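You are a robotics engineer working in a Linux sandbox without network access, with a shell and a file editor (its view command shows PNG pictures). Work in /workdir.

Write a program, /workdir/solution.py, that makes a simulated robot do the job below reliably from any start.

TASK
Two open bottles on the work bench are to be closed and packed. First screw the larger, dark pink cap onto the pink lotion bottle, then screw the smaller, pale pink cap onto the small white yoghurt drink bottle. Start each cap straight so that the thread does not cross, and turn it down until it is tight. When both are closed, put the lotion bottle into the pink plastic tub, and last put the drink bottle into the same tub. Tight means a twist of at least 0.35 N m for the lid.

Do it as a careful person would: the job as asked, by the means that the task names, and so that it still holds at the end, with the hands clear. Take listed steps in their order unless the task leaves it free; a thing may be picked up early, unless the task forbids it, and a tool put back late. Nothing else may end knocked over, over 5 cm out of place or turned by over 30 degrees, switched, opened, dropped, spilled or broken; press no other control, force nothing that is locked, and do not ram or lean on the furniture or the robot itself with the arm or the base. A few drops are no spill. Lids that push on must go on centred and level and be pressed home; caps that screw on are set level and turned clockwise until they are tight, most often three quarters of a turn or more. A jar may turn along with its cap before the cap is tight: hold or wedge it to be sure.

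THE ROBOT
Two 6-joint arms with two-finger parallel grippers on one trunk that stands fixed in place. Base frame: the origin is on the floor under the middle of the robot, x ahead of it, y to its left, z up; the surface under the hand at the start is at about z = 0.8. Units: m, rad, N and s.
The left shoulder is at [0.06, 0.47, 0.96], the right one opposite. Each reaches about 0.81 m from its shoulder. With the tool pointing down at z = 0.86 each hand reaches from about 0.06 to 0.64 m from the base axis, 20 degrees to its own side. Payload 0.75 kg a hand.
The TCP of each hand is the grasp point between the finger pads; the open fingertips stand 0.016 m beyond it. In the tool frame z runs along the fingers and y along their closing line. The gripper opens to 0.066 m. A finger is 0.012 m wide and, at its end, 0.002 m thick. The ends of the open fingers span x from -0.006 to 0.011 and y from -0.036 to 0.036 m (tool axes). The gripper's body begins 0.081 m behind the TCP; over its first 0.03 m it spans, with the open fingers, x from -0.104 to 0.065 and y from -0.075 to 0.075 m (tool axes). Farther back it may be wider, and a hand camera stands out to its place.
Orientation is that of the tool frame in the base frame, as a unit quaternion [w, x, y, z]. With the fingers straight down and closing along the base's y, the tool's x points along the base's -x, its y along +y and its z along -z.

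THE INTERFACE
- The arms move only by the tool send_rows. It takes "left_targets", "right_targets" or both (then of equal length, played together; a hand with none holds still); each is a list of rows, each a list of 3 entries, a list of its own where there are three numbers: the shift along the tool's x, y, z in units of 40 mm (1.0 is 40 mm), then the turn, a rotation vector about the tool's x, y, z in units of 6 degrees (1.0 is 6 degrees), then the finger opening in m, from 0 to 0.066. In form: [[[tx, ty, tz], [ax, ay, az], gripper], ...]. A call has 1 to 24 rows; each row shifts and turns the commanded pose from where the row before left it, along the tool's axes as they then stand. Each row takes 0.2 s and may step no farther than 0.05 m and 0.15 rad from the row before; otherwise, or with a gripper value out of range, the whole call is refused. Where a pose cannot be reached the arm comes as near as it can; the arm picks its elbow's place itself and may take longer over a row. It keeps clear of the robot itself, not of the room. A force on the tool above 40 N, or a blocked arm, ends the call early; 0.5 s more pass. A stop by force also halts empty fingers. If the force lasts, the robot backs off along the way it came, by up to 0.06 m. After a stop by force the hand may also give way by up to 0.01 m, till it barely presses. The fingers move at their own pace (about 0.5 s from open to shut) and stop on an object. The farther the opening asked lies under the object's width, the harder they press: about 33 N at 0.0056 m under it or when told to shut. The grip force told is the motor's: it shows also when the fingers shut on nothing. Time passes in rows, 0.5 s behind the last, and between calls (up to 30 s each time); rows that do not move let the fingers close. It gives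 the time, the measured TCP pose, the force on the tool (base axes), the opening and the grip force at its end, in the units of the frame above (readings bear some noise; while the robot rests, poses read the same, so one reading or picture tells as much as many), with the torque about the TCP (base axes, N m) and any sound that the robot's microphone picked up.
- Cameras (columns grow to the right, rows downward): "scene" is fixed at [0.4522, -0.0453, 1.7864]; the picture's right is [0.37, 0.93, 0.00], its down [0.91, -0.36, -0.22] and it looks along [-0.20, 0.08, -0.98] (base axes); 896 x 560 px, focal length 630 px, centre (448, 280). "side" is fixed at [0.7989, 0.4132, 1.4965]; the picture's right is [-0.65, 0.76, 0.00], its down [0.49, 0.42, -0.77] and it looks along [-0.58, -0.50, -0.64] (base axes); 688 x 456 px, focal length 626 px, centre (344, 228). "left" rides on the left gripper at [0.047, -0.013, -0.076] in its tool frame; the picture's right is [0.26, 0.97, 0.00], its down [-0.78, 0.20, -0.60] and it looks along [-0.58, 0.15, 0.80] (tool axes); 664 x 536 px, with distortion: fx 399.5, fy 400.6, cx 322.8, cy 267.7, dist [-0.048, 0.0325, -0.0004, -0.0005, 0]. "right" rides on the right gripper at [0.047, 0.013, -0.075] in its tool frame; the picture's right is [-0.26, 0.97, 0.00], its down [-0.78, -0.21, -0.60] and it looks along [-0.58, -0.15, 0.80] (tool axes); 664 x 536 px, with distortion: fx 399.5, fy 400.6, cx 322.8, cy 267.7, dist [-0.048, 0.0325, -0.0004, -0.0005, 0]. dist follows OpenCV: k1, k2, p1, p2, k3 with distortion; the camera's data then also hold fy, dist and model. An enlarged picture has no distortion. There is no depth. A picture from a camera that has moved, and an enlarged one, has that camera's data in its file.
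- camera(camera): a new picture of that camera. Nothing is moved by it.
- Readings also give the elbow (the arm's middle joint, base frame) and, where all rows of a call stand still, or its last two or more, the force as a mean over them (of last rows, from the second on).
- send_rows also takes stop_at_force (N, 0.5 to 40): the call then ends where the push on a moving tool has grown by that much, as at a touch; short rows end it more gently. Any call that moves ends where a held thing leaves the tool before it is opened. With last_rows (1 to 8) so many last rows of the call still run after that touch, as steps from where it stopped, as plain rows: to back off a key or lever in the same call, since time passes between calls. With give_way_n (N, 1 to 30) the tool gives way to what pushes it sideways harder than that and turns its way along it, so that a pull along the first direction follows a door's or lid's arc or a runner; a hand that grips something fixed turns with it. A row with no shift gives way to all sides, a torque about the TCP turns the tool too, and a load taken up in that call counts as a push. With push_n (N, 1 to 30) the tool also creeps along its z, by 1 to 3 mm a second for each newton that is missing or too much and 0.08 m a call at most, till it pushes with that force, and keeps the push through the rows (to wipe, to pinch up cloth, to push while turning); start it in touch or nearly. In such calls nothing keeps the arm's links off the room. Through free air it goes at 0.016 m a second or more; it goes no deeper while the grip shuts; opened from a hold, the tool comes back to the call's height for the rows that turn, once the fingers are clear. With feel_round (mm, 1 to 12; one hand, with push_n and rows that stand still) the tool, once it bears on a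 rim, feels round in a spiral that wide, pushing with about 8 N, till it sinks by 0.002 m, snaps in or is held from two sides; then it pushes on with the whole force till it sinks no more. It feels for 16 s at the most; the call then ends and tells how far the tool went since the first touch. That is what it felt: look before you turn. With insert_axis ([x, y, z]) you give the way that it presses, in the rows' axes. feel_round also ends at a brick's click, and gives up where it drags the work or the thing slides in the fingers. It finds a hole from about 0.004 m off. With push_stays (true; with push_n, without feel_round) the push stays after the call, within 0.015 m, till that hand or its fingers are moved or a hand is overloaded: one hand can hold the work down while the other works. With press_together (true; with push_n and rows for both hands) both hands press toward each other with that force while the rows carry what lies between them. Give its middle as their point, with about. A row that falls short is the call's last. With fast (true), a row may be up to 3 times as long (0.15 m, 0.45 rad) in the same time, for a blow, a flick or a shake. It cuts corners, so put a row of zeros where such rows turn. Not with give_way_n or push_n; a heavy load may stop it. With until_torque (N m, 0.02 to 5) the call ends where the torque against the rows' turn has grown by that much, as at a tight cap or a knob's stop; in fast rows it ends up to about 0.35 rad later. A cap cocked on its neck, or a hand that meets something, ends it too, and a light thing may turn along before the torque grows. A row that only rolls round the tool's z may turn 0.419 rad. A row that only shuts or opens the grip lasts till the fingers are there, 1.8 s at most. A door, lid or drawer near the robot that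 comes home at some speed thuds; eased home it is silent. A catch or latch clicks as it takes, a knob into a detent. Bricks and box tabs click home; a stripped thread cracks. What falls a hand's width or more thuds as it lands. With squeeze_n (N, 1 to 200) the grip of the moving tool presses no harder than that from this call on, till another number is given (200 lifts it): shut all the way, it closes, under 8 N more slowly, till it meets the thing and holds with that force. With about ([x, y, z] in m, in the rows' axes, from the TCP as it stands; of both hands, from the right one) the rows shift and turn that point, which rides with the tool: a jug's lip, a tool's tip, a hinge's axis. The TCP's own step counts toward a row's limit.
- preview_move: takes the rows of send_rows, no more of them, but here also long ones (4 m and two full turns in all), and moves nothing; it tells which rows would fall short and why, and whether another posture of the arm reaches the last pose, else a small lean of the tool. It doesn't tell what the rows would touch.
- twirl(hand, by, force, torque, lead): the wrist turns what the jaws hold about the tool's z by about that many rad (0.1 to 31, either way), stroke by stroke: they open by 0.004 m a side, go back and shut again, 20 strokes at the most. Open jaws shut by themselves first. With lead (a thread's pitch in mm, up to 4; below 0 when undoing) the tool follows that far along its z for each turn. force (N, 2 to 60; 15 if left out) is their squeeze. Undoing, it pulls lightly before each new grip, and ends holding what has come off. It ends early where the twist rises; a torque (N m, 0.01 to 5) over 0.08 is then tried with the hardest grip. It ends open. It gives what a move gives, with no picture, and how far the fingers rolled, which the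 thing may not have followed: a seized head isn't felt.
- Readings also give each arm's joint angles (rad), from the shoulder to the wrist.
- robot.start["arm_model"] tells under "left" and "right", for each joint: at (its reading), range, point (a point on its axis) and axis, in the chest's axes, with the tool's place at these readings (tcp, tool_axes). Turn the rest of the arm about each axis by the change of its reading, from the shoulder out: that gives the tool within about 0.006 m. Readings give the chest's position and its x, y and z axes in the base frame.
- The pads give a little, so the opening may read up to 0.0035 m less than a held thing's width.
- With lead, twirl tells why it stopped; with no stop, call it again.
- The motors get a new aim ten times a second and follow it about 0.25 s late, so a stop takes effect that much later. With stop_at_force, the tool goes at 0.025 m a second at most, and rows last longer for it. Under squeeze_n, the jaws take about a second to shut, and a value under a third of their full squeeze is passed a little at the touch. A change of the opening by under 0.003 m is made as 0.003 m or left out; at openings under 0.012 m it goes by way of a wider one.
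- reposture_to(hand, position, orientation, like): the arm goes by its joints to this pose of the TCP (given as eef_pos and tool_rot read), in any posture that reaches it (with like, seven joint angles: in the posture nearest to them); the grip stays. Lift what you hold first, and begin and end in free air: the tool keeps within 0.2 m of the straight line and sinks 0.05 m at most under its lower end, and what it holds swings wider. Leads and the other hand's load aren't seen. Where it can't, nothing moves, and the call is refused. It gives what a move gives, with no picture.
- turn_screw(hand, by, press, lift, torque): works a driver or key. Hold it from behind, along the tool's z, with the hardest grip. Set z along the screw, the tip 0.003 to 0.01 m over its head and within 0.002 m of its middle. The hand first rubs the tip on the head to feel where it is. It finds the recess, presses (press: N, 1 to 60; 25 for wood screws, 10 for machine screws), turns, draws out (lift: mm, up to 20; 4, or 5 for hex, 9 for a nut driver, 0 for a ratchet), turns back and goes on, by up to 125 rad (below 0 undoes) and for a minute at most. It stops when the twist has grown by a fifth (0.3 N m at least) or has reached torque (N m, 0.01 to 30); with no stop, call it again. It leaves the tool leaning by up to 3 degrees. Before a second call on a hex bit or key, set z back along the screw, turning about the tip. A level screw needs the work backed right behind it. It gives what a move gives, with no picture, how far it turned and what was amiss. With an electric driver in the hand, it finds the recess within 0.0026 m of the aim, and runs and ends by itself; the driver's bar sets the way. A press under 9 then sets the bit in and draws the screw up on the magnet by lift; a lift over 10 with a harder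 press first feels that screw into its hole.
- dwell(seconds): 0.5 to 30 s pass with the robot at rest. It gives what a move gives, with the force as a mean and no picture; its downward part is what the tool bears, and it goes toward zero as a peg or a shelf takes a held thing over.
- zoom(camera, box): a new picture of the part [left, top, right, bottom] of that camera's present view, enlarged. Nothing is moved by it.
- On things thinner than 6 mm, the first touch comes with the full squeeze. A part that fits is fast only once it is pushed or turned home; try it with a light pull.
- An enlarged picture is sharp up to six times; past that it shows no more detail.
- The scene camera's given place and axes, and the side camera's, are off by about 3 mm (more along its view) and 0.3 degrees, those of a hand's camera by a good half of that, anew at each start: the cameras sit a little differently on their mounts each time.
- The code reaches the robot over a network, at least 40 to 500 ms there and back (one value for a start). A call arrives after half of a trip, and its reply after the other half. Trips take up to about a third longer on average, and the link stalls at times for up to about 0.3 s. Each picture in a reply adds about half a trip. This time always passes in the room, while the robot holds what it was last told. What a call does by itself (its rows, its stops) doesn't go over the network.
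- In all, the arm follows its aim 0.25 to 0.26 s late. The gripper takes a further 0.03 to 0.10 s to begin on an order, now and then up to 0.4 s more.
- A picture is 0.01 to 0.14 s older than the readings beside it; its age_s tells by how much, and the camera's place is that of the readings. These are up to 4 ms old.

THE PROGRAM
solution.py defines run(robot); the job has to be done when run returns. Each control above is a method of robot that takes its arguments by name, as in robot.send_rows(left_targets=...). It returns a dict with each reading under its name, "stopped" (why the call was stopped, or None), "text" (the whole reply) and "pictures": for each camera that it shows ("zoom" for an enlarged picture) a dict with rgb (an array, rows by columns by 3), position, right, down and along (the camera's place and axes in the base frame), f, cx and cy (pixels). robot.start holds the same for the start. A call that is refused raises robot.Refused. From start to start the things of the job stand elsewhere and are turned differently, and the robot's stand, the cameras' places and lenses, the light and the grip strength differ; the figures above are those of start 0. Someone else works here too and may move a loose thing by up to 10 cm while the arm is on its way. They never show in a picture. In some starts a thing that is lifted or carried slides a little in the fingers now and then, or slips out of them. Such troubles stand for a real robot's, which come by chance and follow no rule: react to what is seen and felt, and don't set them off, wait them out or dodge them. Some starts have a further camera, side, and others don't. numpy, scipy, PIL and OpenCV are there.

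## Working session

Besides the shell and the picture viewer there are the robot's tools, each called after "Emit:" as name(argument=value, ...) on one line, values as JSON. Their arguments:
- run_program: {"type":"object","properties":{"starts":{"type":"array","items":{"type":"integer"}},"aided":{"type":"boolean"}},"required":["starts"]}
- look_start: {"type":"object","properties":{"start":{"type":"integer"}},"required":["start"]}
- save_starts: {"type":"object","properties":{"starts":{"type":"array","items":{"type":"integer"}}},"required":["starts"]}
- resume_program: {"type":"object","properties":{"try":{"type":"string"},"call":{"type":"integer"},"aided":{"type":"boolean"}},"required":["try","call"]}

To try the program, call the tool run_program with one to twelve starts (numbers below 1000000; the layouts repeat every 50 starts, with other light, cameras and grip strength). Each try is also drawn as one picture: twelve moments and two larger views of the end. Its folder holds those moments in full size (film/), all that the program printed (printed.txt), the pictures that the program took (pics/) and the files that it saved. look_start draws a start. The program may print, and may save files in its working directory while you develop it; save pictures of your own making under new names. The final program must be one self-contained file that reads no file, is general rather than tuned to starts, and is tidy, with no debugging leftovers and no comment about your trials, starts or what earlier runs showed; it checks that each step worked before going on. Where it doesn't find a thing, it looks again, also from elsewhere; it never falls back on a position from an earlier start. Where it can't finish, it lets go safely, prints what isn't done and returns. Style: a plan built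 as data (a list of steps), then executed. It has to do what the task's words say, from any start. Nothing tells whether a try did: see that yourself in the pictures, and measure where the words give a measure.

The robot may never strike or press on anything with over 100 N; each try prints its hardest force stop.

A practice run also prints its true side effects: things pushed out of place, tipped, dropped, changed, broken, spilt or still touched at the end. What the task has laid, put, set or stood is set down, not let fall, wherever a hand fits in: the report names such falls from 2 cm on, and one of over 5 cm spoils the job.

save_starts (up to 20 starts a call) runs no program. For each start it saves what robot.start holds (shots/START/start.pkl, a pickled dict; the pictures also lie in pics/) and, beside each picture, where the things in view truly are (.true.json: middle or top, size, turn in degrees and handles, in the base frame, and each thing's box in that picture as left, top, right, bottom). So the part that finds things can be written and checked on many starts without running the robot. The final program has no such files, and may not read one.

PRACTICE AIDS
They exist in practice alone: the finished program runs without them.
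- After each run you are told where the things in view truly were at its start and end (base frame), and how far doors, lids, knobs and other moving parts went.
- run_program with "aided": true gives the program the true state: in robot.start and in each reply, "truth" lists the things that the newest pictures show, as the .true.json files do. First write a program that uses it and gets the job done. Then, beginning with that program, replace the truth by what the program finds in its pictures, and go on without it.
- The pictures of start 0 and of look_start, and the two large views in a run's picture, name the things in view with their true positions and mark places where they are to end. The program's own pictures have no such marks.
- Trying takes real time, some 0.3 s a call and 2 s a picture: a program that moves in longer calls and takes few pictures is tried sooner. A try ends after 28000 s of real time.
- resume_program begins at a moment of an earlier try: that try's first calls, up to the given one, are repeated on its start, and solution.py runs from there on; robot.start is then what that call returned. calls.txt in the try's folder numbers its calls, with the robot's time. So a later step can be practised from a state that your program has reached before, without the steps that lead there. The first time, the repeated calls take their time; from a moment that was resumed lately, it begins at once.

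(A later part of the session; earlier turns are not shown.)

```bash
cd /workdir; cat src/60_world.py src/70_motion.py
```

```text
# ---------------------------------------------------------------- seeing the bench

SHAPES = {"tub": TUB, "lotion bottle": LOTION, "drink bottle": DRINK, "large cap": BIG_CAP, "small cap": SMALL_CAP}
SEARCHED = np.array([(0.2, -0.4), (0.76, 0.4)])


class Bench:
    """The robot, the things of the job, and the looking for them."""

    def __init__(self, robot):
        self.robot, self.estimate = robot, Estimate()
        self.arms = {hand: Arm(self.estimate, hand, robot.start) for hand in SIDE}
        self.things = {name: Body(self.estimate, name, shape) for name, shape in SHAPES.items()}
        self.fixed = {name: picture for name, picture in robot.start["pictures"].items() if name not in SIDE}
        self.cameras = {name: Body(self.estimate, name, None, None, camera_pose(picture), FIXED_CAMERA_ERROR)
                        for name, picture in self.fixed.items()}
        self.cameras.update({hand: arm.camera for hand, arm in self.arms.items()})
        self.surveyed, self.tight = False, set()
        self.wood = dict.fromkeys(self.cameras, np.array([205, 180, 145], np.float32))
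        for name, picture in robot.start["pictures"].items():
            self.view_of(name, picture)

    def known(self, *left_out):
        return [thing for thing in self.things.values() if thing.placed() and thing not in left_out]

    def parts(self, thing):
        """A thing and what is on it."""
        return [thing] + [other for other in self.known() if other.parent is thing]

    def in_tub(self, thing):
        return thing.parent is self.things["tub"]

    def over_tub(self, thing):
        tub = self.things["tub"]
        return tub.placed() and TUB.beside(inward(tub.pose(), thing.pose()[:3, 3])) < 0

    def seen(self, thing, matches):
        """Whether a thing, or what is on it, is among the good matches."""
        return any(matches[part].good for part in self.parts(thing) if part in matches)

    def view_of(self, name, picture):
        """A view with the robot's own parts marked in it."""
        own = self.arms.get(name)
        view = View(picture, self.cameras[name], self.wood[name])
        self.wood[name] = view.wood
        if own and own.load is None and own.width > 0.05 and own.calibrations < 3:
            self.calibrate(own, view)
        for arm in self.arms.values():
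            parts = arm.tool.shape.parts
            for part in parts[:2 * len(FINGER_BLOCKS)] if arm is own else parts:
                view.cover(outward(arm.pose(), part), 0.0007 if arm is own else 0.003)
            bones = arm.bones(arm.angles())
            ball = LINK_RADIUS * unit(np.array(list(itertools.product((-1, 0, 1), repeat=3))))
            for start, end in () if arm is own else zip(bones, bones[1:]):
                view.cover((np.linspace(start, end, 12)[:, None] + ball).reshape(-1, 3), 0.005)
        return view

    def calibrate(self, arm, view):
        """Learn how the hand's camera sits from where it shows the open fingers."""
        covariance = self.estimate.relative(arm.tool, arm.camera)[1]
        match = refine(view, arm.tool.shape, arm.pose(), [], arm.pose(), covariance, 5 if arm.calibrations else 16)
        if match.fit > 0.6:
            self.estimate.correct(arm.tool, arm.camera, match.pose, match.covariance)
            arm.calibrations += 1
            view.pose = arm.camera.pose()
        return match

    def take_in(self, view, thing, match):
        if match.good:
            self.estimate.correct(thing, view.camera, match.pose, match.covariance)
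            view.pose = view.camera.pose()
        return match

    def follow(self, view, thing):
        """Find a thing near where it is thought to be."""
        view.pose, covariance = view.camera.pose(), self.estimate.relative(thing, view.camera)[1]
        return self.take_in(view, thing, match_near(view, thing.shape, thing.pose(), covariance, self.known(thing)))

    def follow_all(self, view):
        """Find all known things in a view, the plainest first; gives a match for each."""
        shares = {thing: Outline(view, thing.shape, thing.pose(), self.known(thing), most=60).share
                  for thing in self.known()}
        order = sorted((thing for thing in shares if shares[thing] > 0.1), key=lambda thing: -shares[thing])
        matches = {thing: self.follow(view, thing) for thing in order}
        for i, thing in enumerate(order):
            if not matches[thing].good and any(matches[later].good for later in order[i:]):
                matches[thing] = self.follow(view, thing)
        return matches

    def found(self, view, thing):
        """Find a thing that is not where it was thought to be, and then what is on it."""
        match = self.search(view, thing)
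        if match and match.good:
            for part in self.parts(thing)[1:]:
                self.follow(view, part)
        return bool(match and match.good)

    def search(self, view, thing):
        """Look for a thing all over the bench; nothing changes if the view does not show it."""
        shape, others = thing.shape, self.known(*self.parts(thing))
        tile, pitch = (0.14, 0.009) if shape is TUB else (0.07, 0.003)
        within = np.arange(-tile / 2, tile / 2, pitch)
        steps = np.array([(x, y, 0, 0, 0, 0) for x in within for y in within])
        candidates = []
        for x, y in itertools.product(*(np.arange(low + tile / 2, high, tile) for low, high in SEARCHED.T)):
            middle = np.array([x, y, BENCH + shape.height / 2])
            if not view.holds(view.project(middle + steps[:, :3])).any():
                continue
            blur = int(np.clip(round(pitch * view.focal[0] / np.linalg.norm(middle - view.eye)), 1, 10))
            for heading in np.arange(0, np.pi, np.pi / 20 if shape is TUB else np.pi):
                pose = frame((x, y, BENCH), about_z(heading))
                scores = promise(view, shape, pose, others, steps, blur)
                candidates.append((scores.max(), moved(pose, steps[scores.argmax()]), blur))
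        matches = []
        for _, pose, blur in sorted(candidates, key=lambda candidate: -candidate[0])[:5]:
            with supposing(thing, pose):
                matches.append(refine(view, shape, pose, self.known(thing), pose, ROUGHLY, 1.5 * blur + 2))
        matches = [match for match in matches if match.in_view and min(match.fit, match.paint) > 0.5
                   and match.outline.share > 0.3]
        if not matches:
            return None
        best = max(matches, key=lambda match: match.fit * match.paint)
        thing.settle(None, frame((*best.pose[:2, 3], BENCH), about_z(turn_of(best.pose[:3, :3])[2])), ON_BENCH)
        covariance = self.estimate.relative(thing, view.camera)[1]
        return self.take_in(view, thing, refine(view, shape, best.pose, self.known(thing), thing.pose(), covariance, 3))

    # ------------------------------------------------------------ looking

    def picture(self, name):
        return self.view_of(name, self.robot.camera(camera=name)["pictures"][name])

    def sight(self, arm, *needed, view=None):
        """Find the known things with a hand's camera, and make sure of those that are needed."""
        view = view or self.picture(arm.hand)
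        matches = self.follow_all(view)
        for thing in needed:
            if not self.seen(thing, matches):
                self.doubt(thing, 4)
                self.doubt(arm.tool, 4)
                if not [part for part in self.parts(thing) if self.follow(view, part).good]:
                    raise Trouble(f"the {thing.name} is not where it was")

    def watch(self, thing):
        """Look at a thing with the fixed cameras, and make sure of it if any of them can show it."""
        around = outward(thing.pose(), 1.6 * thing.shape.hull())
        views = filter(None, (self.zoom(name, around) for name in sorted(self.fixed)))
        matches = [self.follow_all(view).get(thing) for view in views]
        if any(match and match.in_view for match in matches) and not any(match and match.good for match in matches):
            raise Trouble(f"the {thing.name} is not where it was")

    def doubt(self, thing, scale=1.0):
        """Allow for a thing having been nudged on the bench, or having slid in the fingers or on its neck."""
        self.estimate.fade(thing, 1.0, scale**2 * thing.play)

    def zoom(self, name, points):
        """A view from a fixed camera that is enlarged round some points; None if it does not show them."""
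        whole = View(self.fixed[name], self.cameras[name], self.wood[name])
        pixels = whole.project(points)
        low, high = np.maximum(pixels.min(0), 0), np.minimum(pixels.max(0), whole.size)
        if np.any(high - low < 12):
            return None
        return self.view_of(name, self.robot.zoom(camera=name, box=[int(v) for v in (*low, *high)])["pictures"]["zoom"])

    # ------------------------------------------------------------ room to move

    def clearance(self, arm, angles, ignored=(), hand=None):
        """The least distance of an arm with its load, at these joint angles, from the stand and the things."""
        hand, pose = hand or arm.tool.shape, arm.pose_at(angles)
        points, radii = self.bulk(arm, angles, hand)
        least = np.hypot(np.maximum(points[:, 0] - STAND_FRONT, 0), np.maximum(points[:, 2] - radii - STAND_TOP, 0)).min()
        for thing in self.known(*ignored, *self.riding(arm)):
            local = inward(thing.pose(), points)
            near = np.hypot(local[:, 0], local[:, 1]) < thing.shape.radius + 0.08
            least = (thing.shape.distance(local[near]) - radii[near]).min(initial=least)
            if thing.shape is TUB and least < 0.02:
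                least = min(least, hand.distance(inward(pose, outward(thing.pose(), TUB_RIM))).min())
        return least

    def freedom(self, arm, angles):
        """The same, but also from the bench and the other arm."""
        points, radii = self.bulk(arm, angles, arm.tool.shape)
        other = self.other(arm)
        local = inward(other.pose(), points)
        near = np.linalg.norm(local + 0.1 * UP, axis=1) < 0.22
        start, end = other.bones(other.angles())[2:]
        along = np.clip((points - start) @ (end - start) / FOREARM**2, 0, 1)[:, None]
        return min((other.tool.shape.distance(local[near]) - radii[near]).min(initial=self.clearance(arm, angles)),
                   (np.linalg.norm(points - start - along * (end - start), axis=1) - radii).min() - LINK_RADIUS,
                   (points[:, 2] - radii).min() - BENCH)

    def bulk(self, arm, angles, hand):
        """Points of the hand, its load and the forearm, and the radius round each."""
        pose = arm.pose_at(angles)
        points = np.vstack([outward(pose, hand.hull())]
                           + [outward(pose @ inverse(arm.pose()) @ thing.pose(), thing.shape.hull())
                              for thing in self.riding(arm)])
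        return (np.vstack([points, np.linspace(*arm.bones(angles)[2:], 16)]),
                np.r_[np.zeros(len(points)), np.full(16, LINK_RADIUS)])

    def riding(self, arm):
        return [thing for thing in self.known() if self.carrier(thing) is arm]

    def other(self, arm):
        return next(other for other in self.arms.values() if other is not arm)

    def carrier(self, thing):
        """The arm that a thing rides on, if any."""
        while thing.parent is not None and thing in self.things.values():
            thing = thing.parent
        return next((arm for arm in self.arms.values() if arm.tool is thing), None)

    # ------------------------------------------------------------ moving

    def take(self, reply, moving):
        """Take in the readings after a move, and see to it that nothing has left the fingers."""
        for arm in self.arms.values():
            arm.take_readings(reply)
        stopped = reply["stopped"] or ("out of reach" if "out of reach" in reply["text"] else None)
        if stopped:
            moving.aim = moving.joints.read
        for arm in self.arms.values():
            if arm.load and arm.width < EMPTY:
                lost, arm.load = arm.load, None
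                if lost.parent is arm.tool:
                    lost.settle(None, None, ON_BENCH)
                raise Trouble(f"the {lost.name} has slipped out of the {arm.hand} hand")
        return stopped

    def send(self, arm, rows, **options):
        for first in range(0, len(rows), ROWS_A_CALL):
            targets = {arm.hand + "_targets": rows[first:first + ROWS_A_CALL]}
            if stopped := self.take(self.robot.send_rows(**targets, **options), arm):
                return stopped
        return None

    def drive(self, arm, path, **options):
        """Move through a list of true joint angles; tells why the arm stopped, if it did."""
        before, (rows, aim) = arm.joints.read, arm.rows(path)
        stopped = self.send(arm, rows, **options)
        if not stopped:
            arm.note_move(before, aim)
        return stopped

    def reposture(self, arm, angles):
        """Move by the joints, as is needed where the wrist straightens on the way."""
        joints = angles - arm.joints.offsets
        aim = joints + arm.softness(joints)[0]
        pose = links(arm.hand, aim)[0]
        x, y, z, w = Rotation.from_matrix(pose[:3, :3]).as_quat()
        reply = self.robot.reposture_to(hand=arm.hand, position=pose[:3, 3].tolist(), orientation=[w, x, y, z],
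                                        like=np.insert(aim, 2, 0).tolist())
        arm.aim = aim
        return self.take(reply, arm)

    def set_fingers(self, arm, opening, **options):
        arm.opening = float(np.clip(opening, 0, FULL_OPENING))
        return self.send(arm, [row(opening=arm.opening)], **options)

    def command(self, arm, aim, turn=0.135):
        """Give the joints a new aim, as it is, with at most that much turn a row."""
        stopped = self.send(arm, arm.rows_through([arm.aim, aim], turn))
        if not stopped:
            arm.aim = aim
        return stopped

    def roll(self, arm, angle, pace, sink=0.0):
        """Turn the hand about its own axis, clockwise as seen from behind, while it sinks by so much."""
        step = -SIDE[arm.hand] * angle * ROLL + sink * arm.sinking(arm.angles())
        return self.command(arm, arm.aim + step, pace)

    def rest(self, arm, sinking=0.0):
        """Take back the command's lead, so that the soft joints do not creep on, or only downward."""
        gravity, friction = arm.softness(arm.joints.read)
        return self.command(arm, arm.joints.read + gravity + sinking * friction * SHOULDER)

    def straight_path(self, arm, goal, speed, like=None):
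        """True joint angles, row by row, that take the tool straight to a pose; None if out of reach."""
        angles = arm.angles() if like is None else like
        start = arm.pose_at(angles)
        step, path = step_between(start, goal), []
        for share in eased(max(np.linalg.norm(step[:3]), 0.25 * np.linalg.norm(step[3:])) / (speed * ROW_TIME)):
            angles = arm.angles_for(moved(start, share * step), angles)
            if angles is None:
                return None
            path.append(angles)
        return path

    def slide(self, arm, goal, speed=0.08, **options):
        """Move the tool straight to a pose."""
        path = self.straight_path(arm, goal, speed)
        if path is None:
            raise Trouble(f"the {arm.hand} arm does not reach that far")
        return self.drive(arm, path, **options)

    def reach(self, arm, goal, speed=0.08, leeway=1.0):
        """Move straight to a pose, and make up for what the soft joints leave undone."""
        for _ in range(5):
            stopped = self.slide(arm, goal, speed)
            if off_by(arm.pose(), goal) < leeway:
                return
        if stopped:
            raise Trouble(f"the {arm.hand} arm was stopped on its way")

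    def leg(self, arm, start, end, speed=0.15):
        """True joint angles, row by row, evenly from one posture to another."""
        sweep = joint_motions(arm.hand, (start + end) / 2, arm.pose_at(start)[:3, 3]) @ (end - start)
        length = max(np.linalg.norm(sweep * np.repeat((1, 0.3), 3)) / (speed * ROW_TIME), np.abs(end - start).sum() / 0.22)
        return [start + share * (end - start) for share in eased(length)] if length > 0.01 else []

    def route(self, arm, goal):
        """Legs that lead through free air to the goal angles, over things where need be."""
        start = arm.angles()
        lifts = sorted(itertools.product((0, 0.1, 0.2, 0.35, 0.5), repeat=2), key=sum)
        detours = [[*way_up(start, first), *between, *way_up(goal, last)[::-1]]
                   for between in ([], [PARKED]) for first, last in lifts]
        if np.abs(goal - start).max() < 0.2:
            detours.insert(0, [start])
        ends = [(arm.pose_at(angles)[:3, 3], self.freedom(arm, angles) - 0.002) for angles in (start, goal)]

        def free(angles, margin):
            place = arm.pose_at(angles)[:3, 3]
            return self.freedom(arm, angles) > min(margin, *(room + 0.25 * np.linalg.norm(place - end)
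                                                               for end, room in ends))

        limits = JOINT_LOW + arm.joints.offsets + 0.08, JOINT_HIGH + arm.joints.offsets - 0.08
        for margin, vias in itertools.product((0.04, 0.025, 0.012, 0.003), detours):
            corners = [start, *np.clip(vias, *limits), goal]
            legs = [self.leg(arm, a, b) for a, b in zip(corners, corners[1:])]
            if all(free(angles, margin) for leg in legs for angles in leg):
                return [leg for leg in legs if leg]
        raise Trouble(f"no free way for the {arm.hand} arm")

    def fly(self, arm, pose):
        """Go through free air to a pose."""
        angles = arm.angles_for(pose, PARKED)
        if angles is None:
            raise Trouble(f"the {arm.hand} arm does not reach that far")
        self.travel(arm, angles)

    def travel(self, arm, goal):
        """Go through free air to the goal angles, by a new route wherever a leg has not ended as planned."""

        def miss(angles):
            return np.abs(step_between(arm.pose(), arm.pose_at(angles)) * np.repeat((1, 0.15), 3)).max()

        for _ in range(8):
            for leg in self.route(arm, goal):
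                wrist = np.array([arm.angles(), *leg])[:, 4] - arm.joints.offsets[4]
                straightens = wrist.min() < 0.15 and wrist.max() > -0.15
                stopped = self.reposture(arm, leg[-1]) if straightens else self.drive(arm, leg)
                if stopped or miss(leg[-1]) > 0.035:
                    break
            if miss(goal) < 0.018:
                return
        raise Trouble(f"the {arm.hand} arm does not get where it should")

    def come_to(self, arm, goal, needed, leeway=1.0):
        """Go to a pose that is worked out anew after each look, till a look bears it out."""
        for _ in range(4):
            self.reach(arm, goal(), leeway=leeway)
            self.sight(arm, *needed)
            if off_by(arm.pose(), goal()) < 1.5 * leeway:
                return
        if off_by(arm.pose(), goal()) > 3 * leeway:
            raise Trouble(f"the {arm.hand} hand does not come near enough to its place")

    def raised(self, arm, pose, height):
        """The pose from which the shoulder alone brings the hand down by a height to this pose."""
        angles = arm.angles_for(pose)
        if angles is None:
            raise Trouble(f"the {arm.hand} arm does not reach that far")
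        return arm.pose_at(angles - height * arm.sinking(angles))

    def heave(self, arm, height):
        """Raise or sink the hand by the shoulder alone; gives the share of the way that it has gone."""
        angles, before = arm.angles(), arm.pose()[2, 3]
        self.drive(arm, self.leg(arm, angles, angles - height * arm.sinking(angles), speed=0.03))
        return (arm.pose()[2, 3] - before) / height

    def lower(self, arm, goal, short):
        """Line the fingertips up with a goal by the wrist and sink by the shoulder till they are `short` of it.

        The waist and the elbow stay at rest, so that their friction cannot spoil the aim.
        """
        angles, tip = arm.angles(), outward(arm.pose(), UP * FINGERTIP)
        motions, step = joint_motions(arm.hand, angles, tip)[:3], np.zeros(6)
        step[[1, 3, 4]] = np.linalg.solve(motions[:, [1, 3, 4]], outward(goal, UP * FINGERTIP) - tip)
        step[1] = max(step[1] + short / motions[2, 1], 0)
        if self.drive(arm, [angles + share * step for share in eased(np.linalg.norm(motions @ step) / 0.003)]):
            raise Trouble(f"the {arm.hand} arm was stopped on its way")
```

```bash
cd /workdir; cat src/80_plan.py
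```

```text
# ---------------------------------------------------------------- where the hands can work

@dataclass(frozen=True)
class Closure:
    """A bottle with its cap, and the hand that turns the cap. Heights count from the bottle's foot."""
    bottle: str
    cap: str
    capper: str
    waist: float        # where the other hand holds the bottle
    start: float        # the cap's lower edge when it rests on the start of the thread
    home: float         # the cap's lower edge when it is screwed home
    fingers: float      # the fingertips' height while they turn the cap
    spare: float        # the fingertips' height over the bench as they take the cap

    @property
    def holder(self):
        return "right" if self.capper == "left" else "left"


LOTION_CLOSURE = Closure("lotion bottle", "large cap", "left", waist=0.066, start=0.1045, home=0.1, fingers=0.107, spare=0.005)
DRINK_CLOSURE = Closure("drink bottle", "small cap", "right", waist=0.063, start=0.0993, home=0.097, fingers=0.0975, spare=0.0015)
CLOSURES = (LOTION_CLOSURE, DRINK_CLOSURE)
BOTTLES = {closure.bottle: closure for closure in CLOSURES}

ROOM, LEAST_ROOM, CARRIED = 0.008, 0.003, 0.02
PAD = np.array([0.003, 0.0, 0.011])
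HOLDING_LEAN, HOLDING_PAD = np.radians(83), np.array([0.0, 0.0, 0.007])
HOLDING_APPROACH = ((0.058, 0.035), (0.045, 0.0), (0.0, 0.0))
WORK_SPOTS = [np.array([x, y, BENCH]) for x in np.arange(0.27, 0.46, 0.02) for y in np.arange(-0.22, 0.21, 0.02)]
TUB_SPOTS = [np.array([end * x, y, TUB.floor])
             for end in (1, -1) for x in (0.014, 0.021, 0.028, 0.035, 0.042, 0.048) for y in (0, -0.008, 0.008)]


def bearing(hand, pose):
    x, y, _ = pose[:3, 3] - shoulder_of(hand)
    return np.arctan2(y, x)


def grip_on(pose, height, axes, pad):
    """The tool's pose that puts a point of the hand at a height on the axis of a thing."""
    axes = turned(np.cross(UP, pose[:3, 2])) @ axes
    return frame(outward(pose, UP * height) - axes @ pad, axes)


def backed(pose, back, up=0.0):
    return moved(pose, UP * up - pose[:3, 2] * back)


def cap_grip(arm, pose, height, roll, off_axis=0.0):
    """Fingers straight down, with their tips at a height on a thing."""
    return grip_on(pose, height, pointing(bearing(arm.hand, pose), 0, roll), np.array([off_axis, 0, FINGERTIP]))


def side_grip(pose, height, heading):
    return grip_on(pose, height, pointing(heading, HOLDING_LEAN), HOLDING_PAD)


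def top_of(bench, closure):
    """Where a bottle is carried: the height and the width of its cap, or else of its neck."""
    bottle, cap = bench.things[closure.bottle], bench.things[closure.cap]
    if cap.parent is bottle:
        return closure.home + 0.63 * cap.shape.height, 2 * cap.shape.radius
    return bottle.shape.height - 0.004, 2 * bottle.shape.profile[-1, 0]


def top_grip(bench, closure, pose, heading, lean):
    return grip_on(pose, top_of(bench, closure)[0], pointing(heading, lean), PAD)


def room_at(bench, arm, poses, opening, ignored):
    """The least clearance at some poses. A stretched arm or a straight wrist counts as too little room."""
    postures = [arm.angles_for(pose, PARKED) for pose in poses]
    if any(angles is None for angles in postures):
        return -1.0
    strain = max(0.5 * max(wrist_reach(arm.hand, pose) - EASY_REACH for pose in poses),
                 0.1 * max(0.2 - abs(angles[4] - arm.joints.offsets[4]) for angles in postures))
    if strain > ROOM:
        return -1.0
    hand = Hand(arm.hand, opening)
    room = min(bench.clearance(arm, angles, ignored, hand) for angles in postures)
    return min(room, ROOM - strain) if strain > 0 else room


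def roomiest(choices, room_of, enough=ROOM, ample=0.02):
    """The first choice with ample room, or else the roomiest that has enough, or else None."""
    best, most = None, enough
    for choice in choices:
        room = room_of(choice)
        if room > most:
            best, most = choice, room
        if room > ample:
            break
    return best


def fanned(step, widest):
    """Angles to both sides, the smallest first."""
    return [0.0] + [sign * angle for angle in np.arange(step, widest + step / 2, step) for sign in (1, -1)]


def taking_roll(bench, closure):
    """The hand's roll for taking the cap off the bench."""
    arm, cap = bench.arms[closure.capper], bench.things[closure.cap]
    return roomiest(fanned(0.2, 2.6), lambda roll: room_at(
        bench, arm, [cap_grip(arm, cap.pose(), closure.spare + up, roll) for up in (0, 0.03, 0.06)],
        2 * cap.shape.radius + 0.018, [cap]))


def holding_heading(bench, closure, enough):
    """The heading from which the other hand comes to hold the bottle."""
    arm, pose = bench.arms[closure.holder], bench.things[closure.bottle].pose()
    return roomiest([bearing(arm.hand, pose) + angle for angle in fanned(0.15, 0.9)], lambda heading: room_at(
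        bench, arm, [backed(side_grip(pose, closure.waist, heading), *way) for way in HOLDING_APPROACH],
        FULL_OPENING, bench.parts(bench.things[closure.bottle])), enough)


def workable(bench, closure, enough=ROOM):
    """Whether both hands have the room and the reach to close the bottle where it stands."""
    arm, bottle, cap = bench.arms[closure.capper], bench.things[closure.bottle], bench.things[closure.cap]
    poses = [cap_grip(arm, bottle.pose(), bottle.shape.height + 0.045, 0.0)]
    poses += [cap_grip(arm, bottle.pose(), closure.fingers, roll) for roll in np.linspace(-2.4, 2.4, 7)]
    with supposing(cap, None):
        if room_at(bench, arm, poses, 0.052, [bottle]) < enough or holding_heading(bench, closure, enough) is None:
            return False
    return cap.parent is not None or taking_roll(bench, closure) is not None


def lifting_heading(bench, closure, arm, lean):
    """The heading from which a leaning hand takes the bottle by its top."""
    pose, opening = bench.things[closure.bottle].pose(), top_of(bench, closure)[1] + 0.018
    return roomiest([bearing(arm.hand, pose) + angle for angle in fanned(0.25, 1.0)], lambda heading: room_at(
        bench, arm, [backed(top_grip(bench, closure, pose, heading, lean), *way) for way in ((0, 0), (0, 0.02), (0.05, 0.02))],
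        opening, bench.parts(bench.things[closure.bottle])))


@dataclass
class Shift:
    """How a bottle is carried just over the bench to another spot."""
    closure: Closure
    arm: Arm
    lean: float
    heading: float
    spot: np.ndarray


def way_to(bench, closure, spot):
    """A shift of a bottle straight to a spot, or None if there is no room for one."""
    bottle = bench.things[closure.bottle]
    parts, start = bench.parts(bottle), bottle.pose()[:3, 3]
    places = [frame(point) for point in np.linspace(start, spot, int(np.linalg.norm(spot - start) / 0.02) + 2)]
    hull = np.vstack([outward(place, bottle.shape.hull()) for place in places[1:]])
    if any(thing.shape.distance(inward(thing.pose(), hull)).min() < 1.5 * ROOM for thing in bench.known(*parts)):
        return None
    for lean, arm in itertools.product(np.radians((15, 25, 35, 45)), bench.arms.values()):
        heading = lifting_heading(bench, closure, arm, lean)
        if heading is not None and room_at(bench, arm, [backed(top_grip(bench, closure, place, heading, lean), 0, up)
                                                        for place in places for up in (0, CARRIED)], 0.05, parts) > ROOM:
            return Shift(closure, arm, lean, heading, spot)
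    return None


def helpful_shift(bench, closures, suits):
    """The shortest shift of one of these bottles after which the bench suits, or None."""
    for closure in closures:
        bottle = bench.things[closure.bottle]
        for spot in sorted(WORK_SPOTS, key=lambda spot: np.linalg.norm(spot - bottle.pose()[:3, 3])):
            with supposing(bottle, frame(spot)):
                if not suits():
                    continue
                safely = all(with_offset(bottle, spot + offset, suits) for offset in on_circle(0.008, 0, CIRCLE[::40]))
            shift = safely and way_to(bench, closure, spot)
            if shift:
                return shift
    return None


def with_offset(bottle, spot, suits):
    with supposing(bottle, frame(spot)):
        return suits()


@dataclass
class Stowing:
    """How a bottle goes into the tub: to which spot in it, and how far over the floor it is let go."""
    cost: float
    arm: Arm
    spot: np.ndarray
    heading: float
    lean: float
    gap: float
    reach: float


def least_lean(hand, point, heading, reach=EASY_REACH):
    """How far the hand must lean toward a heading for its pads to reach a point; 90 degrees if no lean will do."""
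    leans = np.linspace(0, np.pi / 2, 91)
    wrists = point - (HAND_LENGTH + PAD[2]) * on_circle(np.sin(leans), -np.cos(leans), heading)
    return leans[np.linalg.norm(wrists - shoulder_of(hand), axis=1) < reach - 0.002].min(initial=np.pi / 2)


def stowing_at(bench, closure, spot, taken):
    """The gentlest way to stand a bottle on a spot in the tub, beside the bottles on the spots taken.

    Far out, the hand has to lean so much that the rim keeps it from bringing the bottle quite down.
    """
    tub, (height, width) = bench.things["tub"].pose(), top_of(bench, closure)
    place, stands = frame(outward(tub, spot)), bench.things[closure.bottle].pose()
    crowding = max(abs(spot[0]) - 0.04, 0) + sum(max(0.062 - np.linalg.norm((spot - other)[:2]), 0) for other in taken)
    ways = []
    for arm in bench.arms.values():
        hull = Hand(arm.hand, width + 0.007).hull()
        hull = hull[hull[:, 2] > -0.1]
        fetching = least_lean(arm.hand, outward(stands, UP * (height + 0.02)), bearing(arm.hand, stands))
        for angle, reach in itertools.product(fanned(0.13, 0.8), np.linspace(EASY_REACH, FULL_REACH, 3)):
            heading = bearing(arm.hand, place) + angle
            needed = max(0.2, least_lean(arm.hand, outward(place, UP * (height + 0.01)), heading, reach))
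            for lean in {needed, max(needed, fetching)}:
                if lean < 1.05:
                    points = inward(tub, outward(grip_on(place, height, pointing(heading, lean), PAD), hull))
                    gap, wide_gap = (headroom_lacking(points, taken, margin) for margin in (0.004, 0.011))
                    cost = (gap + 0.3 * (wide_gap - gap) + 0.001 * abs(angle) + 0.1 * abs(spot[1])
                            + 0.004 * (lean < fetching) + 10 * (reach - EASY_REACH) ** 2 + 0.7 * crowding)
                    ways.append(Stowing(cost, arm, spot, heading, lean, gap, reach))
    return min(ways, key=lambda way: way.cost, default=None)


def headroom_lacking(points, taken, margin):
    """How far points in the tub's frame must rise to keep a margin from its rim and the bottles in it."""
    beside = [(np.abs(TUB.beside(points * (1, 1, 0) + UP * TUB.height) + TUB.wall / 2) - TUB.wall / 2, TUB.height)]
    beside += [(np.linalg.norm((points - spot)[:, :2], axis=1) - BIG_CAP.radius, 0.125) for spot in taken]
    return max((top + np.sqrt(margin**2 - np.maximum(side[side < margin], 0) ** 2) - points[side < margin, 2]).max(initial=0)
               for side, top in beside)


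def best_stowing(bench, closures, taken):
    """The gentlest way for the first of some bottles, with a thought for those that follow."""
    ways = [stowing_at(bench, closures[0], spot, taken) for spot in TUB_SPOTS
            if all(np.linalg.norm((spot - other)[:2]) > 0.046 for other in taken)]
    best = None
    for way in sorted(filter(None, ways), key=lambda way: way.cost):
        if closures[1:] and (best is None or way.cost < best.cost):
            following = best_stowing(bench, closures[1:], [*taken, way.spot])
            way.cost = np.hypot(way.cost, following.cost if following else 1.0)
        if best is None or way.cost < best.cost:
            best = way
    return best


def carrying(arm, place, axes):
    """The tool's pose, with about these axes, that gives its load a place and the axis of that place."""
    held = arm.load.place
    axes = turned(np.cross(axes @ held[:3, 2], place[:3, 2])) @ axes
    axes = turned(np.cross(axes @ held[:3, 2], place[:3, 2])) @ axes
    return frame(place[:3, 3] - axes @ held[:3, 3], axes)


def held_over(arm, foot, heading, reach):
    """The tool's pose that holds a bottle by its top with the foot at a point, as upright as a reach allows."""
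    lean = np.arccos(np.clip(-arm.load.place[2, 2], -1, 1))

    def tilted(tilt):
        return carrying(arm, frame(foot, about_z(heading) @ about_y(-tilt)), pointing(heading, lean + tilt))

    tilts = np.linspace(0.8, 0, 41)
    reaches = np.maximum.accumulate([wrist_reach(arm.hand, tilted(tilt) @ inverse(arm.tool.place)) for tilt in tilts])
    return tilted(np.interp(reach, reaches, tilts))
```

```bash
cd /workdir; cat src/90_steps.py
```

```text
# ---------------------------------------------------------------- taking and letting go

LOOKOUTS = ((0.25, 0.1, 0.3), (0.33, 0.3, 1.2), (0.25, 0.25, -0.3))


def cast(bench, closure):
    """The arm that turns, the arm that holds, the bottle and the cap."""
    return (bench.arms[closure.capper], bench.arms[closure.holder],
            bench.things[closure.bottle], bench.things[closure.cap])


def shut_on(bench, arm, thing, width):
    bench.rest(arm)
    bench.set_fingers(arm, 0.0)
    if not width - 0.006 < arm.width < width + 0.001:
        raise Trouble(f"the {arm.hand} hand has missed the {thing.name}")
    arm.load = thing


def grip(bench, arm, thing, height, width):
    """Shut the fingers on a thing at a height of it; from then on it rides with the hand."""
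    shut_on(bench, arm, thing, width)
    place = inverse(arm.pose()) @ thing.pose()
    axis, between = unit(place[:3, 2] * (1, 0, 1)), outward(place, UP * height) * (1, 0, 1)
    play = lever(-axis * height) @ IN_FINGERS @ lever(-axis * height).T
    thing.settle(arm.tool, frame(between - axis * height, turned(np.cross(place[:3, 2], axis)) @ place[:3, :3]), play, play)


def let_go(bench, arm, opening, level=BENCH):
    """Open the fingers; what rode with the hand then stands on that level."""
    bench.rest(arm, sinking=0.5)
    thing, arm.load = arm.load, None
    bench.set_fingers(arm, opening)
    if thing and thing.parent is arm.tool:
        thing.settle(None, frame((*thing.pose()[:2, 3], level)), SET_DOWN)


def lookouts(bench):
    """Views of the whole bench: from the fixed cameras first, and then from the hands at several places."""
    for name in sorted(bench.fixed):
        yield bench.zoom(name, np.array(list(itertools.product((0.22, 0.7), (-0.3, 0.3), (0.8, 0.9)))))
    for name in sorted(bench.fixed):
        yield bench.picture(name)
    for (x, y, heading), arm in itertools.product(LOOKOUTS, bench.arms.values()):
        if arm.load is None:
            bench.set_fingers(arm, FULL_OPENING)
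            bench.fly(arm, frame((x, y * SIDE[arm.hand], 1.1), pointing(-heading * SIDE[arm.hand], 0.1)))
            yield bench.picture(arm.hand)
            bench.travel(arm, PARKED)


def survey(bench):
    """With both arms out of the way, find all things that are not in a hand."""
    for arm in bench.arms.values():
        bench.travel(arm, PARKED)
    missing = [thing for thing in bench.things.values()
               if bench.carrier(thing) is None and thing not in bench.tight and not bench.in_tub(thing)]
    for view in lookouts(bench):
        for thing in bench.known():
            bench.doubt(thing)
        matches = bench.follow_all(view)
        missing = [thing for thing in missing if not bench.seen(thing, matches) and not bench.found(view, thing)]
        if not missing:
            break
    else:
        raise Trouble("not to be seen: " + ", ".join(thing.name for thing in missing))
    for arm in bench.arms.values():
        bench.travel(arm, PARKED)
    bench.surveyed = True
    for arm in bench.arms.values():
        if arm.load and arm.load.name in BOTTLES:
            put_aside(bench, arm)


def look_over(bench, arm, thing, heading):
    """Look at a thing from above and behind, which also tells where the hand truly is."""
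    point = thing.pose()[:3, 3] * (1, 1, 0) + on_circle(-0.12, BENCH + 0.21, heading)
    bench.fly(arm, frame(point, pointing(heading, max(0.3, least_lean(arm.hand, point, heading) + 0.1))))
    bench.doubt(thing)
    bench.sight(arm, thing)


def lift_bottle(bench, closure, arm, heading, lean):
    """Take a bottle by its top and lift it just off the bench."""
    bottle, (height, width) = bench.things[closure.bottle], top_of(bench, closure)

    def near(back, up):
        return lambda: backed(top_grip(bench, closure, bottle.pose(), heading, lean), back, up)

    look_over(bench, arm, bottle, heading)
    bench.set_fingers(arm, width + 0.018)
    bench.fly(arm, near(0.05, 0.02)())
    bench.sight(arm, bottle)
    bench.come_to(arm, near(0.015, 0.008), [bottle], leeway=2)
    bench.come_to(arm, near(0, 0), [bottle], leeway=1.3)
    grip(bench, arm, bottle, height, width)
    for _ in range(3):
        if (short := BENCH + CARRIED - bottle.pose()[2, 3]) > 0.004:
            bench.heave(arm, short + 0.002)
    bench.sight(arm, bottle)


def touch_down(bench, arm):
    """Sink the load straight onto the bench, till the bench is felt to hold the hand up."""
    bench.rest(arm, sinking=1.0)
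    gap, shares = arm.load.pose()[2, 3] - BENCH, [1.0]
    if gap > 0.006:
        bench.heave(arm, 0.003 - gap)
    while sum(shares[-2:]) > 0.3:
        if len(shares) > 12:
            raise Trouble(f"the {arm.load.name} does not come to stand")
        shares.append(bench.heave(arm, -0.003))


def set_down(bench, arm, spot):
    """Stand the load upright on a spot of the bench, let go and draw back."""
    thing, axes = arm.load, arm.pose()[:3, :3]
    bench.doubt(thing)
    bench.come_to(arm, lambda: bench.raised(arm, carrying(arm, frame(spot), axes), CARRIED), [thing], leeway=3)
    touch_down(bench, arm)
    let_go(bench, arm, arm.width + 0.018)
    bench.heave(arm, 0.015)
    bench.slide(arm, backed(arm.pose(), 0.045, 0.01))
    bench.sight(arm, thing)


def put_aside(bench, arm):
    """Set what a hand carries down on a free spot of the bench."""
    place, lean = arm.load.pose()[:3, 3], np.arccos(np.clip(-arm.load.place[2, 2], -1, 1))

    def over(spot, up):
        return carrying(arm, frame(spot + UP * up), pointing(bearing(arm.hand, frame(spot)), lean))

    spot = roomiest(sorted(WORK_SPOTS, key=lambda spot: np.linalg.norm(spot - place)), lambda spot: room_at(
        bench, arm, [over(spot, up) for up in (0, 0.04)], arm.width + 0.018, []), ample=0.03)
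    if spot is None:
        raise Trouble(f"there is no room to put down the {arm.load.name}")
    bench.fly(arm, over(spot, 0.04))
    bench.sight(arm)
    set_down(bench, arm, spot)
    bench.travel(arm, PARKED)


def withdraw(bench):
    """Take the hands out of the work, the upper one first. Only what is freely carried stays in them."""
    for arm in sorted(bench.arms.values(), key=lambda arm: -arm.pose()[2, 3]):
        load = arm.load
        if load and load.parent is arm.tool and load.pose()[2, 3] < BENCH + 2 * CARRIED and not bench.over_tub(load):
            touch_down(bench, arm)
            load = None
        if load is None or load.parent is not arm.tool:
            let_go(bench, arm, max(arm.opening, arm.width + 0.018) if arm.load or arm.opening == 0 else arm.opening)
        if bench.freedom(arm, arm.angles()) < 0.015 and not (arm.load and arm.load.name in BOTTLES):
            bench.slide(arm, backed(arm.pose(), 0.045, 0.003), speed=0.05)
        bench.travel(arm, PARKED)


def shift_bottle(bench, shift):
    arm = shift.arm
    lift_bottle(bench, shift.closure, arm, shift.heading, shift.lean)
    axes = pointing(shift.heading, shift.lean)
    bench.slide(arm, carrying(arm, frame(shift.spot + UP * (CARRIED + 0.004)), axes), speed=0.04)
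    set_down(bench, arm, shift.spot)
    bench.travel(arm, PARKED)


def arrange(bench, closure, suits):
    """Shift bottles, closed ones by choice, till the bench suits."""
    bottle = bench.things[closure.bottle]
    others = [other for other in CLOSURES if other is not closure and not packed(bench, other)]
    order = sorted([closure, *others], key=lambda each: not closed(bench, each))

    def apart():
        return all(np.linalg.norm(step_between(bottle.pose(), bench.things[other.bottle].pose())[:3]) > 0.2
                   for other in others)

    for _ in range(3):
        if suits():
            return
        shift = helpful_shift(bench, order, suits) or (not apart() and helpful_shift(bench, others, apart))
        if not shift:
            break
        shift_bottle(bench, shift)
    if not suits():
        raise Trouble(f"there is no room to work on the {bottle.name}")


# ---------------------------------------------------------------- closing a bottle

FIRST_ROLL = -2.5
SNUG, ENOUGH, TIGHT = 0.2, 0.47, 0.58
PITCH, LEVEL = 0.004, np.radians(4)


def make_room(bench, closure):
    arrange(bench, closure, lambda: workable(bench, closure))


def alight(bench, arm, goal):
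    """Come down the last two centimetres onto a pose with the fingers downward."""
    bench.slide(arm, bench.raised(arm, goal, 0.009), speed=0.03)
    bench.rest(arm, sinking=1.0)
    for short in (0.005, 0.003):
        bench.lower(arm, goal, short)


def take_cap(bench, closure):
    arm, _, _, cap = cast(bench, closure)
    make_room(bench, closure)
    roll, width = taking_roll(bench, closure), 2 * cap.shape.radius
    if roll is None:
        raise Trouble(f"there is no room to take the {cap.name}")

    def over(up):
        return cap_grip(arm, cap.pose(), closure.spare + up, roll, off_axis=0.001)

    bench.set_fingers(arm, width + 0.018)
    bench.fly(arm, over(0.15))
    bench.doubt(cap)
    bench.sight(arm, cap)
    bench.come_to(arm, lambda: over(0.025), [cap], leeway=2.5)
    alight(bench, arm, over(0))
    bench.sight(arm, cap)
    bench.lower(arm, over(0), 0)
    grip(bench, arm, cap, cap.shape.height / 2, width)
    bench.slide(arm, moved(arm.pose(), UP * 0.05))
    bench.sight(arm, cap)


def hold_bottle(bench, closure):
    capper, arm, bottle, _ = cast(bench, closure)
    aside = frame((0.3, bottle.pose()[1, 3] + 0.2 * SIDE[capper.hand], BENCH + 0.1))
    if capper.load:
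        bench.fly(capper, cap_grip(capper, aside, 0, 0))
    heading = holding_heading(bench, closure, LEAST_ROOM)
    if heading is None or not workable(bench, closure, LEAST_ROOM):
        if capper.load:
            put_aside(bench, capper)
        raise Trouble(f"there is no room to work on the {bottle.name}")
    far, near, there = (lambda way=way: backed(side_grip(bottle.pose(), closure.waist, heading), *way)
                        for way in HOLDING_APPROACH)
    bench.set_fingers(arm, FULL_OPENING)
    look_over(bench, arm, bottle, heading)
    bench.fly(arm, far())
    bench.sight(arm, bottle)
    bench.come_to(arm, near, [bottle], leeway=2)
    bench.come_to(arm, there, [bottle])
    grip(bench, arm, bottle, closure.waist, 2 * bottle.shape.radius)
    bench.rest(arm, sinking=0.7)
    bench.sight(arm, bottle)


def cap_on_neck(bottle, cap):
    """How high on the bottle the cap's lower edge is, and how far the cap is out of level."""
    place = inverse(bottle.pose()) @ cap.pose()
    return place[2, 3], tilt_of(place)


def inspect(bench, closure):
    """Look at the cap and the bottle from both hands, after touches that may have bent or shifted anything."""
    arm, holder, bottle, cap = cast(bench, closure)
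    for body in (arm.tool, holder.tool, bottle, cap):
        bench.doubt(body)
    from_below = bench.picture(holder.hand)
    bench.follow(from_below, bottle)
    bench.sight(arm, cap)
    bench.sight(holder, bottle, view=from_below)


def set_cap(bench, closure):
    """Dab the cap onto the neck, a little to one side or another if need be, till it drops over the rim."""
    arm, _, bottle, cap = cast(bench, closure)
    rim = bottle.shape.height

    def at(height, aside=0.0):
        return carrying(arm, bottle.pose() @ frame(UP * height + aside), pointing(bearing(arm.hand, bottle.pose()), 0, FIRST_ROLL))

    def dropped():
        return cap_on_neck(bottle, cap)[0] < rim - 0.0018

    bench.fly(arm, at(rim + 0.04))
    bench.doubt(cap, 2)
    inspect(bench, closure)
    for dab in range(10):
        bench.reach(arm, at(rim + 0.02), leeway=2.5)
        inspect(bench, closure)
        aside = on_circle(0.0004 * (dab // 2), 0, 2.4 * dab)
        alight(bench, arm, at(rim, aside))
        for short in (-0.003, -0.0005, -0.0005):
            if not dropped():
                bench.lower(arm, at(rim, aside), short)
        if dropped():
            bench.lower(arm, moved(arm.pose(), UP * (closure.start - cap_on_neck(bottle, cap)[0])), -0.002)
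            inspect(bench, closure)
            if dropped():
                cap.settle(bottle, frame(UP * cap_on_neck(bottle, cap)[0]), ON_NECK, ON_NECK)
                return
    raise Trouble(f"the {cap.name} does not go onto the neck")


def regrip_cap(bench, closure, roll):
    """Take the cap on its neck squarely, with the hand at this roll."""
    arm, _, bottle, cap = cast(bench, closure)

    def there(up=0.0):
        return cap_grip(arm, bottle.pose(), closure.fingers + up, roll)

    bench.roll(arm, SIDE[arm.hand] * (arm.angles() - arm.angles_for(there()))[5], 0.4)
    bench.come_to(arm, lambda: there(0.02), [cap], leeway=2.5)
    alight(bench, arm, there())
    bench.lower(arm, there(), 0)
    shut_on(bench, arm, cap, 2 * cap.shape.radius)


def leave_cap(bench, closure):
    arm, _, _, cap = cast(bench, closure)
    if arm.load:
        let_go(bench, arm, 2 * cap.shape.radius + 0.014)
        bench.slide(arm, moved(arm.pose(), UP * 0.025))


def wind(bench, arm, snug):
    """Turn the cap clockwise till it is tight, the fingers slip or the wrist's stroke is spent; gives the twist."""
    twists, latest = [0.0], 0.0
    while SIDE[arm.hand] * arm.joints.read[5] > JOINT_LOW[5] + 0.3 and twists[-1] < TIGHT:
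        if len(twists) > 12 and min(twists[-12:]) > SNUG:
            break
        angle = 0.05 if max(latest, *twists[-3:]) > SNUG or (snug and len(twists) < 6) else 0.24
        if bench.roll(arm, angle, 0.125, sink=PITCH * angle / (2 * np.pi)):
            raise Trouble(f"the {arm.hand} hand was stopped while turning")
        twists.append((latest + arm.moment[2]) / 2)
        latest = arm.moment[2]
    return max(twists[-4:])


def take_off(bench, closure):
    """Undo a cap that sits crooked, and lift it off."""
    arm, _, bottle, cap = cast(bench, closure)
    regrip_cap(bench, closure, -FIRST_ROLL)
    bench.roll(arm, 2 * FIRST_ROLL, 0.125, sink=-PITCH)
    grip(bench, arm, cap, cap.shape.height / 2, 2 * cap.shape.radius)
    bench.slide(arm, moved(arm.pose(), UP * 0.03), speed=0.03)


def screw_down(bench, closure):
    """Turn stroke by stroke, till the cap is down and has borne the full twist under two grips in a row."""
    arm, _, bottle, cap = cast(bench, closure)
    if arm.load is None:
        bench.set_fingers(arm, 2 * cap.shape.radius + 0.014)
        bench.fly(arm, cap_grip(arm, bottle.pose(), bottle.shape.height + 0.025, FIRST_ROLL))
    borne = 0
    for _ in range(7):
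        leave_cap(bench, closure)
        inspect(bench, closure)
        height, tilt = cap_on_neck(bottle, cap)
        if tilt > LEVEL:
            break
        regrip_cap(bench, closure, FIRST_ROLL)
        bench.rest(arm, sinking=1.0)
        borne = borne + 1 if wind(bench, arm, borne > 0) > ENOUGH else 0
        if borne == 2:
            break
    else:
        raise Trouble(f"the {cap.name} does not get tight")
    leave_cap(bench, closure)
    if tilt > LEVEL or height > closure.home + 0.0013:
        take_off(bench, closure)
        raise Trouble(f"the {cap.name} sat crooked")
    cap.settle(cap.parent, frame(UP * closure.home), OUTLINE_ERROR, 0 * OUTLINE_ERROR)
    bench.tight.add(cap)


def release_bottle(bench, closure):
    capper, arm, _, _ = cast(bench, closure)
    bench.slide(capper, moved(capper.pose(), UP * 0.02))
    bench.travel(capper, PARKED)
    let_go(bench, arm, FULL_OPENING)
    for back, up in ((0.045, 0.002), (0.013, 0.035)):
        bench.slide(arm, backed(arm.pose(), back, up))
    bench.travel(arm, PARKED)


# ---------------------------------------------------------------- packing a bottle

def planned_stowing(bench, closure):
    taken = [thing.place[:3, 3] for thing in bench.parts(bench.things["tub"])[1:]]
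    way = best_stowing(bench, [each for each in CLOSURES if not packed(bench, each)], taken)
    if way is None:
        raise Trouble(f"the {closure.bottle} cannot be brought into the tub")
    return way


def stowing_angles(bench, way, height, farthest=np.inf):
    """The posture that holds the bottle's foot at a height over its spot, with the wrist no farther out than that."""
    foot = outward(bench.things["tub"].pose(), way.spot + UP * height)
    reach = min(way.reach + 0.025 * (height - way.gap), farthest)
    angles = way.arm.angles_for(held_over(way.arm, foot, way.heading, reach), PARKED)
    if angles is None:
        raise Trouble(f"the {way.arm.hand} arm does not reach into the tub")
    return angles


def sink_into_tub(bench, way, height):
    """Bring the bottle's foot to a height over its spot. The elbow bends a little as the shoulder sinks."""
    arm = way.arm
    for _ in range(5):
        farthest = max(wrist_reach(arm.hand, arm.joints.pose()) - 0.0005, EASY_REACH)
        if not bench.drive(arm, bench.leg(arm, arm.angles(), stowing_angles(bench, way, height, farthest), speed=0.06)):
            return
    raise Trouble(f"the {arm.hand} arm was stopped over the tub")


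def pack(bench, closure):
    bottle, tub = bench.things[closure.bottle], bench.things["tub"]
    way = planned_stowing(bench, closure)
    arm = way.arm
    arrange(bench, closure, lambda: lifting_heading(bench, closure, arm, way.lean) is not None)
    heading = lifting_heading(bench, closure, arm, way.lean)
    lift_bottle(bench, closure, arm, heading, way.lean)
    bench.fly(arm, held_over(arm, bottle.pose()[:3, 3] + UP * (TUB.height + 0.02), heading, EASY_REACH))
    bench.travel(arm, stowing_angles(bench, way, TUB.height + 0.035))
    for thing in (bottle, tub):
        bench.doubt(thing)
    bench.sight(arm, bottle)
    bench.watch(tub)
    for height in (0.11, way.gap + 0.05, way.gap + 0.014):
        sink_into_tub(bench, way, height)
        bench.doubt(bottle)
        bench.sight(arm)
    sink_into_tub(bench, way, way.gap - 0.001)
    leaving = [stowing_angles(bench, way, way.gap + up) for up in (0.05, 0.11)]
    let_go(bench, arm, arm.width + 0.011, BENCH + TUB.floor)
    bottle.settle(tub, inverse(tub.pose()) @ bottle.pose(), SET_DOWN)
    for angles in leaving:
        bench.drive(arm, bench.leg(arm, arm.angles(), angles, speed=0.08))
    bench.travel(arm, PARKED)
    bench.doubt(tub, 3)
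    bench.watch(tub)


# ---------------------------------------------------------------- the job

def closed(bench, closure):
    return bench.things[closure.cap] in bench.tight


def packed(bench, closure):
    return bench.in_tub(bench.things[closure.bottle])


def cap_taken(bench, closure):
    return bench.things[closure.cap].parent is not None


def bottle_held(bench, closure):
    return closed(bench, closure) or bench.arms[closure.holder].load is bench.things[closure.bottle]


def cap_set(bench, closure):
    return bench.things[closure.cap].parent is bench.things[closure.bottle]


def bottle_free(bench, closure):
    return closed(bench, closure) and bench.arms[closure.holder].load is not bench.things[closure.bottle]


@dataclass(frozen=True)
class Step:
    text: str
    action: object
    done: object
    closure: Closure = None


def closing(closure):
    bottle, cap = closure.bottle, closure.cap
    return [Step(f"take the {cap}", take_cap, cap_taken, closure),
            Step(f"hold the {bottle}", hold_bottle, bottle_held, closure),
            Step(f"set the {cap} level on the {bottle}", set_cap, cap_set, closure),
            Step(f"screw the {cap} tight", screw_down, closed, closure),
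            Step(f"let go of the {bottle}", release_bottle, bottle_free, closure)]


PLAN = [Step("find the things", lambda bench, _: survey(bench), lambda bench, _: bench.surveyed),
        *closing(LOTION_CLOSURE),
        *closing(DRINK_CLOSURE),
        Step("put the lotion bottle into the tub", pack, packed, LOTION_CLOSURE),
        Step("put the drink bottle into the tub", pack, packed, DRINK_CLOSURE)]

ATTEMPTS = 5


def still_to_do(bench):
    return [step for step in PLAN if not step.done(bench, step.closure)]


def attempt(bench, text, action, *arguments):
    """Do something, and tell whether it has worked."""
    try:
        action(bench, *arguments)
    except (Trouble, bench.robot.Refused) as trouble:
        print(f"Could not {text}: {trouble}.")
        return False
    return True


def give_up(bench):
    for arm in bench.arms.values():
        if arm.load:
            attempt(bench, f"put down the {arm.load.name}", put_aside, arm)
    print("Not done: " + "; ".join(step.text for step in still_to_do(bench)) + ".")


def carry_out(bench):
    failures = dict.fromkeys(PLAN, 0)
    while steps := still_to_do(bench):
        step = steps[0]
        if not attempt(bench, step.text, step.action, step.closure):
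            failures[step] += 1
            bench.surveyed = False
            any(attempt(bench, "take the hands away", withdraw) for _ in range(3))
            if failures[step] == ATTEMPTS:
                return give_up(bench)
    print("Both bottles are closed and in the tub.")


def run(robot):
    carry_out(Bench(robot))
```

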